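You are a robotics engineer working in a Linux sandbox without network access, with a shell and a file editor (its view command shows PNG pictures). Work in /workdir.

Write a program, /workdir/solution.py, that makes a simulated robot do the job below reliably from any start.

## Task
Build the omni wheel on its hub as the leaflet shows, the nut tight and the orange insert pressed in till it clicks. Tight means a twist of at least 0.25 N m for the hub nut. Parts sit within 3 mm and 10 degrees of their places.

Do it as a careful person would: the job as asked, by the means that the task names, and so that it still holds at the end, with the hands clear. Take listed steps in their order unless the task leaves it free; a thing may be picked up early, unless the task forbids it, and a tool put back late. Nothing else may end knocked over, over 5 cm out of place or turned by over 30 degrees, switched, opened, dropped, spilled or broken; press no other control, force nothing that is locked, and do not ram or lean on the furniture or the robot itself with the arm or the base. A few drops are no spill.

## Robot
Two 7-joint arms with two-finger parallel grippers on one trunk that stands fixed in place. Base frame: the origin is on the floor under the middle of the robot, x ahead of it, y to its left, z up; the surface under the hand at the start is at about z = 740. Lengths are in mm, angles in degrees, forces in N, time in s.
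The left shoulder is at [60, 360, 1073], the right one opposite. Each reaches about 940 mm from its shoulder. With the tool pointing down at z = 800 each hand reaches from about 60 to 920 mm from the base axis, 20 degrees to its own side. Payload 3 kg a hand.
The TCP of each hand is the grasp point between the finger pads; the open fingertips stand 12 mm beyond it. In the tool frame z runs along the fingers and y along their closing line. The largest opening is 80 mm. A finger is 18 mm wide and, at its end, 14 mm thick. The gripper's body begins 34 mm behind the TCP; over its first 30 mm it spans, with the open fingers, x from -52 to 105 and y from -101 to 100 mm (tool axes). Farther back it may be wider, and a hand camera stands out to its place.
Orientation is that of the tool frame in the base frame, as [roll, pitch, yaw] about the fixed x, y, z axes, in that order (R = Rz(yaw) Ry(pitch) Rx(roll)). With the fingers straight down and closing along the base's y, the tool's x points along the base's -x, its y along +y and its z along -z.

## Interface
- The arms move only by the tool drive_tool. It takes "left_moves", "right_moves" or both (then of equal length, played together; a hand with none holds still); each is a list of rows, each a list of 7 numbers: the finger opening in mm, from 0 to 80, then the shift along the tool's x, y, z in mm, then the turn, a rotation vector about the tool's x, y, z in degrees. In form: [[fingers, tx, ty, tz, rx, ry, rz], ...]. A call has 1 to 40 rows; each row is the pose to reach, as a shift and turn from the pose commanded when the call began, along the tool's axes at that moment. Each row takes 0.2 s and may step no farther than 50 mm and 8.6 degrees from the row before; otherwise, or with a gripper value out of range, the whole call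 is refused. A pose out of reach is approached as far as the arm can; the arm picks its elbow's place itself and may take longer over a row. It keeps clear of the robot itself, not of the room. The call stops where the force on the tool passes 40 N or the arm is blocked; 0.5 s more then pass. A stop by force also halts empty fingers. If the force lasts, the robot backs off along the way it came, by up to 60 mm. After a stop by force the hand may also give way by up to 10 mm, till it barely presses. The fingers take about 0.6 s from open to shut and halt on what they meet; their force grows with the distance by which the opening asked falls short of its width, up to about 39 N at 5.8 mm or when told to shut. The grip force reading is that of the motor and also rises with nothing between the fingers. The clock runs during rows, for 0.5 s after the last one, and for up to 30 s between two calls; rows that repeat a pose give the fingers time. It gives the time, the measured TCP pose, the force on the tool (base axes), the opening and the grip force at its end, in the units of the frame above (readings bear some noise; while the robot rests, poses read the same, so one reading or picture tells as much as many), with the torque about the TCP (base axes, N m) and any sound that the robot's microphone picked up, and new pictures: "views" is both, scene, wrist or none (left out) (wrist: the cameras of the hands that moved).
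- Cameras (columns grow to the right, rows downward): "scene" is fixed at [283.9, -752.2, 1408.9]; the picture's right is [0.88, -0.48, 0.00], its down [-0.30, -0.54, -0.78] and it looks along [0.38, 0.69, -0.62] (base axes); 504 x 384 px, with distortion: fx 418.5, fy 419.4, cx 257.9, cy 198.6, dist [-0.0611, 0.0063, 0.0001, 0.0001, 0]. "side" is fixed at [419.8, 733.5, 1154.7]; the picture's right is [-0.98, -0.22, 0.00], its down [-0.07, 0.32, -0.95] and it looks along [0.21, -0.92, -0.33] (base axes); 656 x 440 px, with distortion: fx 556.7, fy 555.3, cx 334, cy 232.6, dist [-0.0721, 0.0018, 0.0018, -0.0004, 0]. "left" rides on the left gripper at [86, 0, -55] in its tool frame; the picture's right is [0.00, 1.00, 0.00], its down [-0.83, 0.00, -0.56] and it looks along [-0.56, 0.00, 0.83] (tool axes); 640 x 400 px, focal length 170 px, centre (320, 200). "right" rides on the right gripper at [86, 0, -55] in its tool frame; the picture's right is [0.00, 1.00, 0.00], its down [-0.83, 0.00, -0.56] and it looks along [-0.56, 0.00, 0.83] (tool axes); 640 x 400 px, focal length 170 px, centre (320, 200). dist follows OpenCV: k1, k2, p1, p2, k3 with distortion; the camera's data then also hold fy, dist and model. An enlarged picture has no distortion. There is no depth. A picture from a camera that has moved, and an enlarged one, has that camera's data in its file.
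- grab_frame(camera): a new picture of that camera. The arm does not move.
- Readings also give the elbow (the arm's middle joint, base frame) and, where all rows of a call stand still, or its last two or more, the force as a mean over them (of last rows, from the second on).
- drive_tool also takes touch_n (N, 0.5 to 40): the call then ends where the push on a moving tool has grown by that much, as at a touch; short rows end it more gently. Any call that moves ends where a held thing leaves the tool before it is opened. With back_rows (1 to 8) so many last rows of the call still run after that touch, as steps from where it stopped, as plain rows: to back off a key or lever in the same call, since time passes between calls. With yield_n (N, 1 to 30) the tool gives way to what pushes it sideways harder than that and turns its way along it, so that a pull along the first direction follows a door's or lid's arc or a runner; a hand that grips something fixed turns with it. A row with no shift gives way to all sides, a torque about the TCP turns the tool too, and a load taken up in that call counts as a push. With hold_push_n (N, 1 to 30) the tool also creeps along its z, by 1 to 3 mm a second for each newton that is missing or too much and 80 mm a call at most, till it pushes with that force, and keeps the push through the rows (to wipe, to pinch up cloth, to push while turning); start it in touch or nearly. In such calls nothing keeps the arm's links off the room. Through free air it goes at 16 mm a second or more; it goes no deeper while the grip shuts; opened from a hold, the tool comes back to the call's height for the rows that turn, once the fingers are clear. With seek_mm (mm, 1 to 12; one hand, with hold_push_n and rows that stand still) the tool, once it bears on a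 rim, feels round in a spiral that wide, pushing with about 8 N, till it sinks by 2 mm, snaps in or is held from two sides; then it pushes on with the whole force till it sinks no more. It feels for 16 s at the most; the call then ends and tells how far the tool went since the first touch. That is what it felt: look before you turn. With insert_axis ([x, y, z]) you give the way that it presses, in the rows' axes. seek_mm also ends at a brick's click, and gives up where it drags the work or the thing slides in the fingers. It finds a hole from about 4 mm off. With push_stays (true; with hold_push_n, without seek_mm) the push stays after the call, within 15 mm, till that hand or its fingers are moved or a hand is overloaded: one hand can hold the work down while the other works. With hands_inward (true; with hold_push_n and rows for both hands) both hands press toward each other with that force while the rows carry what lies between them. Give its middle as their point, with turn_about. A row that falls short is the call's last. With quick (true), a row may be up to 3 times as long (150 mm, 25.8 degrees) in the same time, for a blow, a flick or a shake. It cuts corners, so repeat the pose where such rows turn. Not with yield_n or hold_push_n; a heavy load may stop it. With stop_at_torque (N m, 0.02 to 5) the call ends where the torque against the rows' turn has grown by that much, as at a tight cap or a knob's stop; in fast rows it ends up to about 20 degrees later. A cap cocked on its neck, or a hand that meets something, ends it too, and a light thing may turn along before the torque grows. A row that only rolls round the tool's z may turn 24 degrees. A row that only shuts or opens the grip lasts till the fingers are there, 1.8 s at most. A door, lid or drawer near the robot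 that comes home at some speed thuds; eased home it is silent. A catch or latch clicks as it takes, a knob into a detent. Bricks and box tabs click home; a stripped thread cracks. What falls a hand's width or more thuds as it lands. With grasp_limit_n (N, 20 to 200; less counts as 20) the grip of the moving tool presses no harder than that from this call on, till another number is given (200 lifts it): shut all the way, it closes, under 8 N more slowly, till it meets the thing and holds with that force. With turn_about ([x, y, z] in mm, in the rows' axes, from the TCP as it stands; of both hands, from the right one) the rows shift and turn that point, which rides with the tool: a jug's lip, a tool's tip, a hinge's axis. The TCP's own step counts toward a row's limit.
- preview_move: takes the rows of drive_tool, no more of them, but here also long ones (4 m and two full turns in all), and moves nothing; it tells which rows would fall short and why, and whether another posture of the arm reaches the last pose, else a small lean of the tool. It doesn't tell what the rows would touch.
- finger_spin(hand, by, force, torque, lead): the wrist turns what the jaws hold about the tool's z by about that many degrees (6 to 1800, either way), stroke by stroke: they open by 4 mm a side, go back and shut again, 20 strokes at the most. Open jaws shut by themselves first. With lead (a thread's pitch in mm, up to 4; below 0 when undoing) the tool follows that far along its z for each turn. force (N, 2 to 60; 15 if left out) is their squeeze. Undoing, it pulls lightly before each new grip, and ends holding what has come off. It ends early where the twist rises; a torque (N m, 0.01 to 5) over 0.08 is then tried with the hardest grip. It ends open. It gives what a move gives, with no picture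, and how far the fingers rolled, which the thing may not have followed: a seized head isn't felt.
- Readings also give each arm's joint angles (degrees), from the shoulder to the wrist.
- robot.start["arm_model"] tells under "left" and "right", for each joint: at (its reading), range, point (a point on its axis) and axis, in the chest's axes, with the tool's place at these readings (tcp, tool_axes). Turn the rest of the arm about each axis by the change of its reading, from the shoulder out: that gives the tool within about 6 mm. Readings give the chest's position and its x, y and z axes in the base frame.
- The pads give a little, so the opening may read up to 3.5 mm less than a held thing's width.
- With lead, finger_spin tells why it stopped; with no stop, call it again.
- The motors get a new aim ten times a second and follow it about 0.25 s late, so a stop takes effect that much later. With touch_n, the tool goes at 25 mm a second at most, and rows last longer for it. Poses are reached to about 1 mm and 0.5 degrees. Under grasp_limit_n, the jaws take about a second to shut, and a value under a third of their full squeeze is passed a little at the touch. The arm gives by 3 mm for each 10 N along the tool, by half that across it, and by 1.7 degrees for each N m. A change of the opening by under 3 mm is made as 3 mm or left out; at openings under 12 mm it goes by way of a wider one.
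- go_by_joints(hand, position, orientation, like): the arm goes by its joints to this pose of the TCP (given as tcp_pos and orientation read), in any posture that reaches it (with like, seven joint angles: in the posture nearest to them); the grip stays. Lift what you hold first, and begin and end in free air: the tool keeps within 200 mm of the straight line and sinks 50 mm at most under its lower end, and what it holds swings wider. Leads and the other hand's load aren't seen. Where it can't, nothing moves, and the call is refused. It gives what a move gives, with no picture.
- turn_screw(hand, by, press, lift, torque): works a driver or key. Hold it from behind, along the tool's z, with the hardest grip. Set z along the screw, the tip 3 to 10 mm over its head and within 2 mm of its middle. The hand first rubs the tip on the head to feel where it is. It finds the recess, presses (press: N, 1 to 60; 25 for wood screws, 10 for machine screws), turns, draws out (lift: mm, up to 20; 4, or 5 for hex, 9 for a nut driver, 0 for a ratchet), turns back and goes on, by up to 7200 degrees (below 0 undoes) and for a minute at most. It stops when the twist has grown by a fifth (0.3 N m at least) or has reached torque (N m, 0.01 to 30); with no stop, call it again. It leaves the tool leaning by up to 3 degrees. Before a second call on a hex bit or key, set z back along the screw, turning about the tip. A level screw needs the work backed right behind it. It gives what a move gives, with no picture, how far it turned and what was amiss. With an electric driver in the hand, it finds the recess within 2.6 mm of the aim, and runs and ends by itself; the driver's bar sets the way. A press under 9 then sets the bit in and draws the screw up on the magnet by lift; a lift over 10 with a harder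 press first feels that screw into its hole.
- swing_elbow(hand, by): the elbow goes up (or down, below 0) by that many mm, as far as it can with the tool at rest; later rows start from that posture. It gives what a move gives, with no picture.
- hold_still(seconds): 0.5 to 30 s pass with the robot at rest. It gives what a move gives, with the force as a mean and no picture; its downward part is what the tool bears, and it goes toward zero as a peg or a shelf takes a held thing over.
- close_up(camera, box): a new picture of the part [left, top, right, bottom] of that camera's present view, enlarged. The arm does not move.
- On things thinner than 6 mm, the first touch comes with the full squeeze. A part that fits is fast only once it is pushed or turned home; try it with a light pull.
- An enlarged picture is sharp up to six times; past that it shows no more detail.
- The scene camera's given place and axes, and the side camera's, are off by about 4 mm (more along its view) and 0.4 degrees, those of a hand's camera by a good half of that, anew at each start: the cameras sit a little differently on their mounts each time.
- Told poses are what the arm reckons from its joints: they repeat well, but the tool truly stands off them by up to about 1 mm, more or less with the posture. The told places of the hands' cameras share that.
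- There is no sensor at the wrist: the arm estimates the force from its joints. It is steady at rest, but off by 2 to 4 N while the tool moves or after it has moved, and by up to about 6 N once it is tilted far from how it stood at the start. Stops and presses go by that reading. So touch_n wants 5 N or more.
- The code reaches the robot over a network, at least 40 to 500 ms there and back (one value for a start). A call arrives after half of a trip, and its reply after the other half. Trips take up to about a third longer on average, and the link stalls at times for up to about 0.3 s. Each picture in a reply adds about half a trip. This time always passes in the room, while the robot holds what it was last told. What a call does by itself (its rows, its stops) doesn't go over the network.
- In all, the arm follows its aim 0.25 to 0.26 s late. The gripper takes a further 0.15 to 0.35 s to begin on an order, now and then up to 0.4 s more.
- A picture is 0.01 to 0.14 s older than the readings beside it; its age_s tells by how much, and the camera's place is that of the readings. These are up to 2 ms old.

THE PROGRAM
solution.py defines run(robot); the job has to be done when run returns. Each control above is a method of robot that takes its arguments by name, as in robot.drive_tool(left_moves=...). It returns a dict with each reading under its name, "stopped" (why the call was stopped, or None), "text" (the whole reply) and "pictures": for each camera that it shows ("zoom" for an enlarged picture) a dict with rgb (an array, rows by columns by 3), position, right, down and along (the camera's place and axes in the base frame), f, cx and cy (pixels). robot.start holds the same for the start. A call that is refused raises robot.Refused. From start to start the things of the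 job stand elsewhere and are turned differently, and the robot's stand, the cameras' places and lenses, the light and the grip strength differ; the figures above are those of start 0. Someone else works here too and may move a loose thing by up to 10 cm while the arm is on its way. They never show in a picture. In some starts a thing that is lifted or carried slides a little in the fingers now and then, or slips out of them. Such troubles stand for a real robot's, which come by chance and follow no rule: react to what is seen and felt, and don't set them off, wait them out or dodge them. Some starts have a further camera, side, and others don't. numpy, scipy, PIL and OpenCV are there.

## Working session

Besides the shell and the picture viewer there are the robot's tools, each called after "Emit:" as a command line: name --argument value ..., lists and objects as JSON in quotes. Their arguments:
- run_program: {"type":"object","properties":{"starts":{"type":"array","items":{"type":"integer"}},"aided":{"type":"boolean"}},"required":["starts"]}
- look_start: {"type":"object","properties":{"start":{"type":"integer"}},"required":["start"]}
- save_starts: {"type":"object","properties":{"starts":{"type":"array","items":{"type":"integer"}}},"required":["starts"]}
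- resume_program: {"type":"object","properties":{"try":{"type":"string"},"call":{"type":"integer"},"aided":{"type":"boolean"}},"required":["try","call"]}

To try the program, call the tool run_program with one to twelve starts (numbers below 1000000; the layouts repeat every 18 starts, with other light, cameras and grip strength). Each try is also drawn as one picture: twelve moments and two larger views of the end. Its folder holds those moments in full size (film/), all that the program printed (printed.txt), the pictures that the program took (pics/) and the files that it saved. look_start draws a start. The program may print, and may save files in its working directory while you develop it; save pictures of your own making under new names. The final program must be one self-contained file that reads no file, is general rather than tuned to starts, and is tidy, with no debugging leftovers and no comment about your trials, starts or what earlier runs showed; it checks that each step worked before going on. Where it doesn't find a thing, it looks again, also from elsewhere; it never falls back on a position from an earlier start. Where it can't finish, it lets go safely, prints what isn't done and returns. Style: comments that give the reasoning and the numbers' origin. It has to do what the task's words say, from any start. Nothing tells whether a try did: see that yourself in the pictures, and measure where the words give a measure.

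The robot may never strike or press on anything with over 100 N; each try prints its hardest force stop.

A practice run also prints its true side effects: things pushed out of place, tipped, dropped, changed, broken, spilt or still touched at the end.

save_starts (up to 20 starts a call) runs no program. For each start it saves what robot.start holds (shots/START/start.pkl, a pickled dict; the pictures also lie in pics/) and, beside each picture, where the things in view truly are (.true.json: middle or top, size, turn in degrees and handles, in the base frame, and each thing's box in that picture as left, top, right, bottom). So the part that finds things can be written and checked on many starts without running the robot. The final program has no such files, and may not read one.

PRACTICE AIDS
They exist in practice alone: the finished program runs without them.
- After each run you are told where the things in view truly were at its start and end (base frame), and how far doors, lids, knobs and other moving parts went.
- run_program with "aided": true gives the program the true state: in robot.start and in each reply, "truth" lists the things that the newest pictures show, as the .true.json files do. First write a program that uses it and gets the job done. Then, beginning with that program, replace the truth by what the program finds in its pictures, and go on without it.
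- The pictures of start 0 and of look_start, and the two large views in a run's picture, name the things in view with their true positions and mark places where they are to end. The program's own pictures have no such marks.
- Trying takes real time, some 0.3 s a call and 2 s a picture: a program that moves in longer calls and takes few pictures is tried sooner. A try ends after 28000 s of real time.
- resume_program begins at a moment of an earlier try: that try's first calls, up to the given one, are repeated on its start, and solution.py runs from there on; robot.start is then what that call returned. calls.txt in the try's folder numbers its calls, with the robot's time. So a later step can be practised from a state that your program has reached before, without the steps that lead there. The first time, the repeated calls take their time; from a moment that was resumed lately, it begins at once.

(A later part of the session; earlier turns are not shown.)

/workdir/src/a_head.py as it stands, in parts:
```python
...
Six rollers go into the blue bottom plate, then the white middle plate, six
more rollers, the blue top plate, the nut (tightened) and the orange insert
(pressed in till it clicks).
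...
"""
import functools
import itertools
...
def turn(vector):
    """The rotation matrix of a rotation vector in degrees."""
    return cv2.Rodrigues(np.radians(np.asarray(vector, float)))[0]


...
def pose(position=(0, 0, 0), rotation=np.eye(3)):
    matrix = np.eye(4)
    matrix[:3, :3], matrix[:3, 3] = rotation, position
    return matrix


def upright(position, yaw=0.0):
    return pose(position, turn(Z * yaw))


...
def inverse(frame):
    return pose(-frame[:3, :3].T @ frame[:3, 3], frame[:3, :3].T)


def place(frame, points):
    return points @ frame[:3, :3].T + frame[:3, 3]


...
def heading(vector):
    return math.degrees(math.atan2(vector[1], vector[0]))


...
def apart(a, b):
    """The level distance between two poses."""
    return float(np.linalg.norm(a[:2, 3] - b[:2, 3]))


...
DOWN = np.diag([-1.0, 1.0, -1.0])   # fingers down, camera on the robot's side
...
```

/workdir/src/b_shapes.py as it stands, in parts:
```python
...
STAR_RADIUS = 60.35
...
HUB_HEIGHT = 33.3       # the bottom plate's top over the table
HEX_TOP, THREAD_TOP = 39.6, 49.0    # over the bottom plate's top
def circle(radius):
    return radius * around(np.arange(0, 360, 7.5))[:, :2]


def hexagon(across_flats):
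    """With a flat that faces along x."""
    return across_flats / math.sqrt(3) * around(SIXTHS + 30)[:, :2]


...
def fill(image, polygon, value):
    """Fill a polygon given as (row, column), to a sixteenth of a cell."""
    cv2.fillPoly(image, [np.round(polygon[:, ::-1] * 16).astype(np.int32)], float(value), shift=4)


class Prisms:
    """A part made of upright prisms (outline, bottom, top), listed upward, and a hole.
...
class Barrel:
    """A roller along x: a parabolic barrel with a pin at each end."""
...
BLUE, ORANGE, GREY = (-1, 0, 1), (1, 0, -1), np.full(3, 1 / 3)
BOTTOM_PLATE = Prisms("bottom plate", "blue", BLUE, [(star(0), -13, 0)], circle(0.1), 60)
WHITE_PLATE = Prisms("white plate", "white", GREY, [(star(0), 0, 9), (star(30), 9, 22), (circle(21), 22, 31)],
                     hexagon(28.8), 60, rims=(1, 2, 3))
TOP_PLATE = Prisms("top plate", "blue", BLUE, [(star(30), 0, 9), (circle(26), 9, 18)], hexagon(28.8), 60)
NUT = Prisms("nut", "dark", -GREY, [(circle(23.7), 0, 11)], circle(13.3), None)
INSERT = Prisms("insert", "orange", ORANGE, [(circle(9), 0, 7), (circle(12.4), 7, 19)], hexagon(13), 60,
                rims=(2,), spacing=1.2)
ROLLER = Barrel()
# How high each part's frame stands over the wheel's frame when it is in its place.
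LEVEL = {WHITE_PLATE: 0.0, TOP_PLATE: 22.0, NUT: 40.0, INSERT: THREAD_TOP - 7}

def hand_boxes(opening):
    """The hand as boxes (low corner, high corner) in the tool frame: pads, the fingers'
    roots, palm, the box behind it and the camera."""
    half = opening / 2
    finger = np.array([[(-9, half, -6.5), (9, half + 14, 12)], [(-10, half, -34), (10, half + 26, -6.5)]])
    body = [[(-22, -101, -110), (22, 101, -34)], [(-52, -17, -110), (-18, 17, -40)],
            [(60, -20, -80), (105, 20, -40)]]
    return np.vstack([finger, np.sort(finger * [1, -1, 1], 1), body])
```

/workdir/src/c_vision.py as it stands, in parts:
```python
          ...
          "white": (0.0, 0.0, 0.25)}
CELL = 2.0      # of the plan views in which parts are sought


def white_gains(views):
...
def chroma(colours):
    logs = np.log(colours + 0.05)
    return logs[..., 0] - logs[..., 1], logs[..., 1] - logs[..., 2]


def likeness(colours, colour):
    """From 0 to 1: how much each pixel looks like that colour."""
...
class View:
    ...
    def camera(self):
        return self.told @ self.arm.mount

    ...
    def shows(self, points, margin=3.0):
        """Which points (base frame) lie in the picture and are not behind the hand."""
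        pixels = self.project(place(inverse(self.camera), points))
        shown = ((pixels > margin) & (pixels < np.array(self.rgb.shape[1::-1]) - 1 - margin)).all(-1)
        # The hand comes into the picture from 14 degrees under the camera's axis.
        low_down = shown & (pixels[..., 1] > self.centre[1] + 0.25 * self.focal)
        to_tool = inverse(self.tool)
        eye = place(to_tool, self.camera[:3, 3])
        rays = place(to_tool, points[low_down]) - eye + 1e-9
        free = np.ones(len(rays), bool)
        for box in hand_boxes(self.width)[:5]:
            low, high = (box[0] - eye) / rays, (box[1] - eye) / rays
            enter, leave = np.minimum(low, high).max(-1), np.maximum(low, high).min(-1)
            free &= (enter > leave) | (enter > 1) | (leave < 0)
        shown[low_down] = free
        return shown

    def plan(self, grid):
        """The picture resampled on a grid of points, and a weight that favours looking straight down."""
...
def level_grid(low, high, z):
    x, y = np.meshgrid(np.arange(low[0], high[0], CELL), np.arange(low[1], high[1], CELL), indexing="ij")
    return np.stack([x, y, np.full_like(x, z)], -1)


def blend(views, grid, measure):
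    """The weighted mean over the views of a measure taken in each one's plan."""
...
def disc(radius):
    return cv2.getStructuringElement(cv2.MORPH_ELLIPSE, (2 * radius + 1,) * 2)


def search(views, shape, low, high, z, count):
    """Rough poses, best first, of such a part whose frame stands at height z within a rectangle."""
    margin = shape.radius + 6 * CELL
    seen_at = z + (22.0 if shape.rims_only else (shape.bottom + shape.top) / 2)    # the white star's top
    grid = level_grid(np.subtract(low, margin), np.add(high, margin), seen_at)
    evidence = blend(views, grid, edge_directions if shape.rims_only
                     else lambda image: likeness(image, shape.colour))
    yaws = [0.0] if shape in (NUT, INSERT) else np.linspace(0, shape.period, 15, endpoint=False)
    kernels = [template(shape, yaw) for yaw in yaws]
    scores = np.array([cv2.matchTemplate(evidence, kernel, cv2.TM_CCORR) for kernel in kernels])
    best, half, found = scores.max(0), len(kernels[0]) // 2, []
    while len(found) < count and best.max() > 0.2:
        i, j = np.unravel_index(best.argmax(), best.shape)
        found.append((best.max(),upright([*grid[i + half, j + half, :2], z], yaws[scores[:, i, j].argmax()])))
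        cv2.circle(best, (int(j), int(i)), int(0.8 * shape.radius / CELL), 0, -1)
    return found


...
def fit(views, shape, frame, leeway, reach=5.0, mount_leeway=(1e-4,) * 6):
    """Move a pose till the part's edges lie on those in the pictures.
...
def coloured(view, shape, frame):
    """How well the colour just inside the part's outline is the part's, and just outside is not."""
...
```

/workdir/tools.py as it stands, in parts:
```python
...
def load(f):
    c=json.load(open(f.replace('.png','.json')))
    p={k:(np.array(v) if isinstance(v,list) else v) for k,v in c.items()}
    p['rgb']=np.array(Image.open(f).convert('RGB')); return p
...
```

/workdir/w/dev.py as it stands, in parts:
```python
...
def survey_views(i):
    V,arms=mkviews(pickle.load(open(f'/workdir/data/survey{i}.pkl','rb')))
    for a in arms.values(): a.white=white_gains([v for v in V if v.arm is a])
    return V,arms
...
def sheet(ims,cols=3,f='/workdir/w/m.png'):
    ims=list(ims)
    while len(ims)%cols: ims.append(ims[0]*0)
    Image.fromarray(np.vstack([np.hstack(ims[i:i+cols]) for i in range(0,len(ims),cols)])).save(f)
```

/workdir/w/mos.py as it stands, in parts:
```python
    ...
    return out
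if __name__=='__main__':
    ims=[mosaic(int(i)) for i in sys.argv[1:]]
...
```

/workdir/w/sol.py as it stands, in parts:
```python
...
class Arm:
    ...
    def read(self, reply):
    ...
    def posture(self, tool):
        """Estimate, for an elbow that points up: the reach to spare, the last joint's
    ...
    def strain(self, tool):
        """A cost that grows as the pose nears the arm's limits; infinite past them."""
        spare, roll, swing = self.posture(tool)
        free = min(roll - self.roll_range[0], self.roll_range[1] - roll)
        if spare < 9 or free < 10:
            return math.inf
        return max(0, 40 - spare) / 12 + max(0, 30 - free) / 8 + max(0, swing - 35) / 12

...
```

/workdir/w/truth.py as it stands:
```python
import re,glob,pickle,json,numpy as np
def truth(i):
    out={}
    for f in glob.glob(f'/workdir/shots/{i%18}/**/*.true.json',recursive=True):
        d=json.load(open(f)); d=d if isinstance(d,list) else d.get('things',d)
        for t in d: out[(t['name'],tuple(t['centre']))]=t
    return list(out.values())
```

```bash
cd /workdir/src && python - <<'E'
s=open('c_vision.py').read()
s=s.replace('''    while len(found) < count and best.max() > 0.2:
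        i, j = np.unravel_index(best.argmax(), best.shape)
        found.append((best.max(),upright([*grid[i + half, j + half, :2], z], yaws[scores[:, i, j].argmax()])))
''','''    while len(found) < count and best.max() > 0.3:
        i, j = np.unravel_index(best.argmax(), best.shape)
        found.append(upright([*grid[i + half, j + half, :2], z], yaws[scores[:, i, j].argmax()]))
''')
s+='''

def refine(views, shape, frame, leeway, reach=6.0):
    """fit, from several first guesses where a turn is too fine for the search to tell.
    The second value is a score from 0 to 1 of both edges and colour."""
    turns = (0, 20, -20) if shape is INSERT else (0,)
    frame, share = max((fit(views, shape, frame @ upright([0, 0, 0], by), leeway, reach) for by in turns),
                       key=lambda result: result[1])
    return frame, min(share, np.mean([coloured(view, shape, frame) for view in views]) + 0.1)


def lying_leeway(shape, height=6.0):
    """A roller may rock along its length; the other parts lie flat, and the nut shows no turn."""
    return 6, 6, height, 1e-3, 10 if shape is ROLLER else 1e-3, 10 if shape.period else 1e-3


def find(views, shape, low, high, z, count):
    """(pose, score) of the parts of that shape within a rectangle, best first."""
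    found = []
    for guess in search(views, shape, low, high, z, count):
        near = sorted((view for view in views if view.shows(guess[None, :3, 3], 20)[0]),
                      key=lambda view: apart(view.camera, guess))[:3]
        if near:
            found.append(refine(near, shape, guess, lying_leeway(shape, 15), 7.0))
    distinct = []
    for frame, score in sorted(found, key=lambda result: -result[1]):
        if score > SEEN and all(np.linalg.norm(frame[:3, 3] - other[:3, 3]) > 12 for other, _ in distinct):
            distinct.append((frame, score))
    return distinct
'''
s=s.replace('''CELL = 2.0      # of the plan views in which parts are sought
''','''CELL = 2.0      # of the plan views in which parts are sought
SEEN = 0.45     # a true part scores 0.6 to 1, anything else mostly under 0.4
''')
open('c_vision.py','w').write(s)
s=open('b_shapes.py').read()
s=s.replace('''ROLLER = Barrel()
''','''HUB = Prisms("hub", "white", GREY, [(hexagon(28), 0, HEX_TOP), (circle(12), HEX_TOP, THREAD_TOP)], circle(9.1),
             None, rims=(1, 2), spacing=1.0)
ROLLER = Barrel()
''')
s=s.replace('''def hand_boxes(opening):
    """The hand as boxes (low corner, high corner) in the tool frame: pads, the fingers'
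    roots, palm, the box behind it and the camera."""
    half = opening / 2
    finger = np.array([[(-9, half, -6.5), (9, half + 14, 12)], [(-10, half, -34), (10, half + 26, -6.5)]])
    body = [[(-22, -101, -110), (22, 101, -34)], [(-52, -17, -110), (-18, 17, -40)],
            [(60, -20, -80), (105, 20, -40)]]
    return np.vstack([finger, np.sort(finger * [1, -1, 1], 1), body])
''','''def finger_boxes(narrow, wide):
    """The room that the fingers take between two openings, as boxes (low corner, high
    corner) in the tool frame.  Behind the pads they flare outward by 12 mm."""
    steps = [(9, 14, -6.5, 12), (10, 19, -13, -6.5), (10, 23, -19, -13), (10, 27, -34, -19)]
    finger = np.array([[(-x, narrow / 2, back), (x, wide / 2 + y, front)] for x, y, back, front in steps])
    return np.vstack([finger, np.sort(finger * [1, -1, 1], 1)])


# The palm, its wider back, the box and the camera on it, and the wrist.
BODY_BOXES = np.array([[(-22, -101, -64), (22, 101, -34)], [(-32, -103, -105), (32, 103, -64)],
                       [(-52, -17, -100), (-18, 17, -40)], [(20, -20, -80), (105, 20, -40)],
                       [(-48, -48, -160), (48, 48, -100)]], float)
''')
open('b_shapes.py','w').write(s)
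s=open('c_vision.py').read()
s=s.replace("for box in hand_boxes(self.width)[:5]:","for box in [*finger_boxes(self.width, self.width), BODY_BOXES[0]]:")
open('c_vision.py','w').write(s)
E
cat > e_plan.py <<'E'


# ------------------------------------------------------------------ planning

# The part of the table that the hands can work on, and the height map's extent (1 mm cells).
WORK_LOW, WORK_HIGH = np.array([320.0, -570.0]), np.array([910.0, 570.0])
MAP_LOW, MAP_SIZE = np.array([200.0, -760.0]), np.array([900, 1520])


@dataclasses.dataclass(eq=False)
class Part:
    shape: object
    frame: np.ndarray

    @property
    def middle(self):
        return place(self.frame, Z * (self.shape.bottom + self.shape.top) / 2)


def cells(points):
    return tuple(np.clip(np.rint(points[..., :2] - MAP_LOW).astype(int), 0, MAP_SIZE - 1).T)


def with_parts(ground, parts):
    heights = ground.copy()
    for part in parts:
        points = place(part.frame, part.shape.cloud)
        np.maximum.at(heights, cells(points), points[:, 2].astype(np.float32))
    return heights


def box_skin(boxes, margin, spacing):
    """Points on the sides and front faces of boxes that are widened by a margin."""
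    skins = []
    for low, high in boxes + np.array([[-1, -1, 0], [1, 1, 0]]) * margin:
        axes = [np.linspace(a, b, math.ceil((b - a) / step) + 1)
                for a, b, step in zip(low, high, (spacing, spacing, 2 * spacing))]
        grid = np.stack(np.meshgrid(*axes), -1).reshape(-1, 3)
        skins.append(grid[(grid[:, :2] == low[:2]).any(1) | (grid == high).any(1)])
    return np.vstack(skins)


@functools.cache
def hand_skin(narrow, wide, margin):
    """The hand's surface with a side margin.  The body, far from the measured part and near
    things that are less well known, keeps three times the margin, and 4 mm more below."""
    return np.vstack([box_skin(finger_boxes(narrow, wide), margin, 2.5),
                      box_skin(BODY_BOXES, 3 * margin + 2, 8.0) + 4 * Z])


def clearance(heights, tool, skin):
    points = place(tool, skin)
    return float((points[:, 2] - heights[cells(points)]).min())


def backed(tool, by):
    return tool @ pose(-Z * by)


@dataclasses.dataclass(eq=False)
class Grip:
    held: np.ndarray    # the part's pose in the tool frame
    width: float        # of the part between the pads
    opening: float
    cost: float
    final: bool         # whether the part can go into the wheel from this grip


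def list_grips(shape):
    """Ways to hold a part.  Pitching the tool about its closing line brings the wrist nearer
    to the shoulder and lifts the camera over things."""
    grips = []

    def add(point, yaw, pitch, depth, width, spare, cost, final):
        """The point of the part lies depth beyond the TCP; the fingertips are at 12."""
        tool = backed(pose(point, turn(Z * yaw) @ DOWN @ turn(Y * pitch)), depth)
        grips.append(Grip(inverse(tool), width, width + 2 * spare, cost + (pitch / 14) ** 2, final))

    if shape is ROLLER:
        for pitch, depth, spare in itertools.product((0, 8, -8, 15, -15, 22, -22, 29, -29, 36), (6.5, 8.5), (5, 2.5)):
            add([0, 0, 0], 0, pitch, depth, 20, spare, (depth - 6.5) / 2 + (5 - spare) / 1.5, True)
        # By the pins' tips, for a roller whose sides are blocked.  It must then be put down again.
        for spare in (4, 2.5):
            add([0, 0, 0], 90, 0, 6.0, 40, spare, 3 + (4 - spare), False)
        return grips
    # Plates by the boss with the fingertips just over the star, the nut low, the insert by the
    # top of its head, so that the fingertips still clear the nut when it is home.
    tips, width, pitches = {WHITE_PLATE: (23.5, 42, (0, 6, 12)), TOP_PLATE: (10.5, 52, (0, 6, 12)),
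                            NUT: (2.5, 48, (0, 7, 14, 21)), INSERT: (11.5, 25, (0, 7, 14, 21))}[shape]
    for yaw, pitch, spare in itertools.product((0, 15, 30, 45) if shape.period else (0,),
                                               {p * sign for p in pitches for sign in (1, -1)}, (6, 3)):
        corner = 9 * math.sin(math.radians(abs(pitch)))     # how much lower a pad's corner hangs
        add(Z * (tips + corner), yaw, pitch, 12, width, spare, (6 - spare) / 2, shape is not NUT or pitch == 0)
    return grips


GRIPS = {shape: list_grips(shape) for shape in (ROLLER, WHITE_PLATE, TOP_PLATE, NUT, INSERT)}


def likenesses(shape, rolls):
    """(cost, turn) for the turns that leave the part looking the same."""
    if shape is ROLLER:
        return [(cost, pose(rotation=turn(X * roll) @ turn(Z * end))) for roll, cost in rolls for end in (0, 180)]
    return [(0.0, upright([0, 0, 0], yaw)) for yaw in np.arange(0, 360, shape.period or 15)]


# Turns of the tool about a roller's axis, with their costs.  At a seat the tool leans
# outward, so that the inner finger clears the gap's narrow end and the palm the hub.
LYING_ROLLS = [(roll, (roll / 12) ** 2) for roll in (0, 7, -7, 14, -14, 22, -22, 30, -30)]
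SEAT_ROLLS = [(roll, ((roll - 21) / 6) ** 2) for roll in (22, 18, 26, 14, 10)]


def stances(arm, heights, shape, frame, grip, rolls, opening):
    """(cost, tool pose) for each way that the hand can hold the part there and back away."""
    to_tool = inverse(grip.held)
    tight, roomy = (hand_skin(grip.width - 2, opening, margin) for margin in (1.0, 3.5))
    options = []
    for cost, likeness_turn in likenesses(shape, rolls):
        tool = frame @ likeness_turn @ to_tool
        if tool[2, 2] > -0.75:      # over 41 degrees from straight down
            continue
        room = clearance(heights, tool, tight)
        if room < 0.7:
            continue
        cost += arm.strain(tool)
        if cost < math.inf and clearance(heights, backed(tool, BACK_OFF), tight) > 0.7:
            cramped = np.clip(1 - clearance(heights, tool, roomy), 0, 4) / 2
            options.append((cost + cramped + max(0.0, 2 - room), tool))
    return options


BACK_OFF = 16.0     # along the fingers: the tips then are clear of a roller or a boss


@dataclasses.dataclass(eq=False)
class Plan:
    cost: float
    arm: Arm
    part: Part
    grip: Grip
    pick: np.ndarray    # tool poses
    put: np.ndarray
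    goal: np.ndarray    # the part's pose


def release_opening(grip):
    return grip.width + 5.0


def list_plans(arms, heights, part, goals, into_wheel, goal_heights=None):
    """All ways, cheapest first, to take a part to one of the goals."""
    shape, plans, puts = part.shape, [], {}
    rolls = SEAT_ROLLS if into_wheel else LYING_ROLLS
    goal_heights = heights if goal_heights is None else goal_heights
    for arm, grip in itertools.product(arms, GRIPS[shape]):
        if into_wheel and not grip.final or np.linalg.norm(part.middle - arm.shoulder) > 1000:
            continue
        picks = stances(arm, heights, shape, part.frame, grip, LYING_ROLLS, grip.opening)
        if not picks:
            continue
        pick_cost, pick = min(picks, key=lambda option: option[0])
        key = arm, grip.held.tobytes()
        if key not in puts:
            puts[key] = [(*option, goal) for goal in goals
                         for option in stances(arm, goal_heights, shape, goal, grip, rolls, release_opening(grip))]
        for put_cost, put, goal in puts[key]:
            roll = abs(arm.posture(pick)[1] - arm.posture(put)[1])
            plans.append(Plan(grip.cost + pick_cost + put_cost + roll / 250, arm, part, grip, pick, put, goal))
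    return sorted(plans, key=lambda plan: plan.cost)


def map_ground(views, wheel, parts):
    """The heights of the table and of what stands on it besides the parts.

    There is no depth, so heights go by looks: large red or black things (the boxes of a
    wiring board) count as 55 mm high, and yellowish ones (trays, cables) as 9 mm.  Behind the
    last part the leaflet leans, rising at about 50 degrees.
    """
    table = wheel[2, 3] - HUB_HEIGHT
    grid = level_grid(MAP_LOW, MAP_LOW + MAP_SIZE, table + 7)

    def looks(image):
        red, yellow = chroma(image)
        return np.dstack([(yellow > 0.18) & (red < 0.45) & (red > 0.05),
                          (likeness(image, "red") > 0.5) | (image.max(-1) < 0.33)]).astype(np.float32)

    flat, tall = (blend(views, grid, looks) > 0.5).astype(np.uint8).transpose(2, 0, 1).copy()
    tall[np.linalg.norm(grid[..., :2] - wheel[:2, 3], axis=-1) < STAR_RADIUS + 25] = 0
    tall = cv2.morphologyEx(cv2.morphologyEx(tall, cv2.MORPH_CLOSE, disc(3)), cv2.MORPH_OPEN, disc(14))
    for part in parts:
        if part.shape is INSERT:    # its blurred edge looks like wood
            flat[np.linalg.norm(grid[..., :2] - part.middle[:2], axis=-1) < INSERT.radius + 6] = 0
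    ground = np.full(MAP_SIZE, table, np.float32)
    for mask, height, grow in ((flat, 8.5, 0), (tall, 55.0, 5)):
        mask = cv2.dilate(cv2.morphologyEx(mask, cv2.MORPH_OPEN, np.ones((2, 2)) if grow else disc(1)), disc(grow))
        for outline in cv2.findContours(mask, cv2.RETR_EXTERNAL, cv2.CHAIN_APPROX_SIMPLE)[0]:
            if cv2.contourArea(outline) > 12:
                fill(ground, cv2.convexHull(outline)[:, 0, ::-1] * CELL, table + height)
    fill(ground, circle(64) + wheel[:2, 3] - MAP_LOW, table + 8)    # the hub's foot
    return ground


def with_leaflet(ground, foot, table):
    x = MAP_LOW[0] + np.arange(MAP_SIZE[0], dtype=np.float32)
    return np.maximum(ground, table + 1.2 * (x[:, None] - foot)).astype(np.float32)
E
sed -i 's/^import functools/import dataclasses\nimport functools/' a_head.py
cd ../w && cat > t_map.py <<'E'
from dev import *
def scene(i):
    try: return pickle.load(open(f'/workdir/data/scene{i}.pkl','rb'))
    except FileNotFoundError: pass
    V,arms=survey_views(i)
    b=find(V,BOTTOM_PLATE,WORK_LOW,WORK_HIGH,765,4); wheel=max(b,key=lambda r:r[0][2,3])[0]
    wheel[2,3]=773.3
    parts=[]
    for t in truth(i):
        n=t['name']; c=np.array(t['centre'],float)
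        if 'roller' in n: parts.append(('roller',upright(c,t['yaw']+90)))
        elif 'nut' in n: parts.append(('nut',upright([*c[:2],740])))
        elif 'insert' in n: parts.append(('insert',upright([*c[:2],740],t['yaw'])))
        elif 'white' in n: parts.append(('white plate',upright([*c[:2],740],t['yaw'])))
        else: parts.append(('top plate',upright([*c[:2],740],t['yaw'])))
    S={s.name:s for s in GRIPS}
    g=map_ground(V,wheel,[Part(S[n],f) for n,f in parts])
    pickle.dump((wheel,parts,g),open(f'/workdir/data/scene{i}.pkl','wb')); return wheel,parts,g
if __name__=='__main__':
    ims=[]; S={s.name:s for s in GRIPS}
    for i in range(18):
        wheel,parts,g=scene(i); print(i,wheel[:3,3],round(heading(wheel[:3,0])))
        H=with_parts(g,[Part(S[n],f) for n,f in parts]+[Part(BOTTOM_PLATE,wheel),Part(HUB,wheel)])
        im=cv2.applyColorMap(np.clip((H-740)*4.5,0,255).astype(np.uint8),cv2.COLORMAP_TURBO)[::-1,::-1,::-1][130:780,100:-100]
        im=cv2.resize(im,None,fx=1/3,fy=1/3,interpolation=cv2.INTER_AREA); cv2.putText(im,str(i),(5,200),0,.7,(255,255,0),2); ims.append(im)
    sheet(ims,4)
E
time python t_map.py
```

```text
0 [687.9  -88.94 773.3 ] 30
1 [687.07  10.52 773.3 ] 30
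2 [693.55 -38.29 773.3 ] 30
3 [692.39  11.3  773.3 ] 30
4 [686.41 110.61 773.3 ] 30
5 [690.21   8.49 773.3 ] 30
6 [688.5    7.47 773.3 ] 30
7 [692.13 -89.74 773.3 ] 30
8 [691.74 -89.53 773.3 ] 30
9 [690.31   9.03 773.3 ] 30
10 [736.54   8.66 773.3 ] 30
11 [691.77  12.8  773.3 ] 30
12 [686.72  58.   773.3 ] 30
13 [692.81  57.04 773.3 ] 30
14 [688.37 108.82 773.3 ] 30
15 [689.35 109.18 773.3 ] 30
16 [687.33 113.79 773.3 ] 30
17 [684.82  59.47 773.3 ] 30
real	1m23.788s
user	1m23.287s
sys	0m4.547s
```

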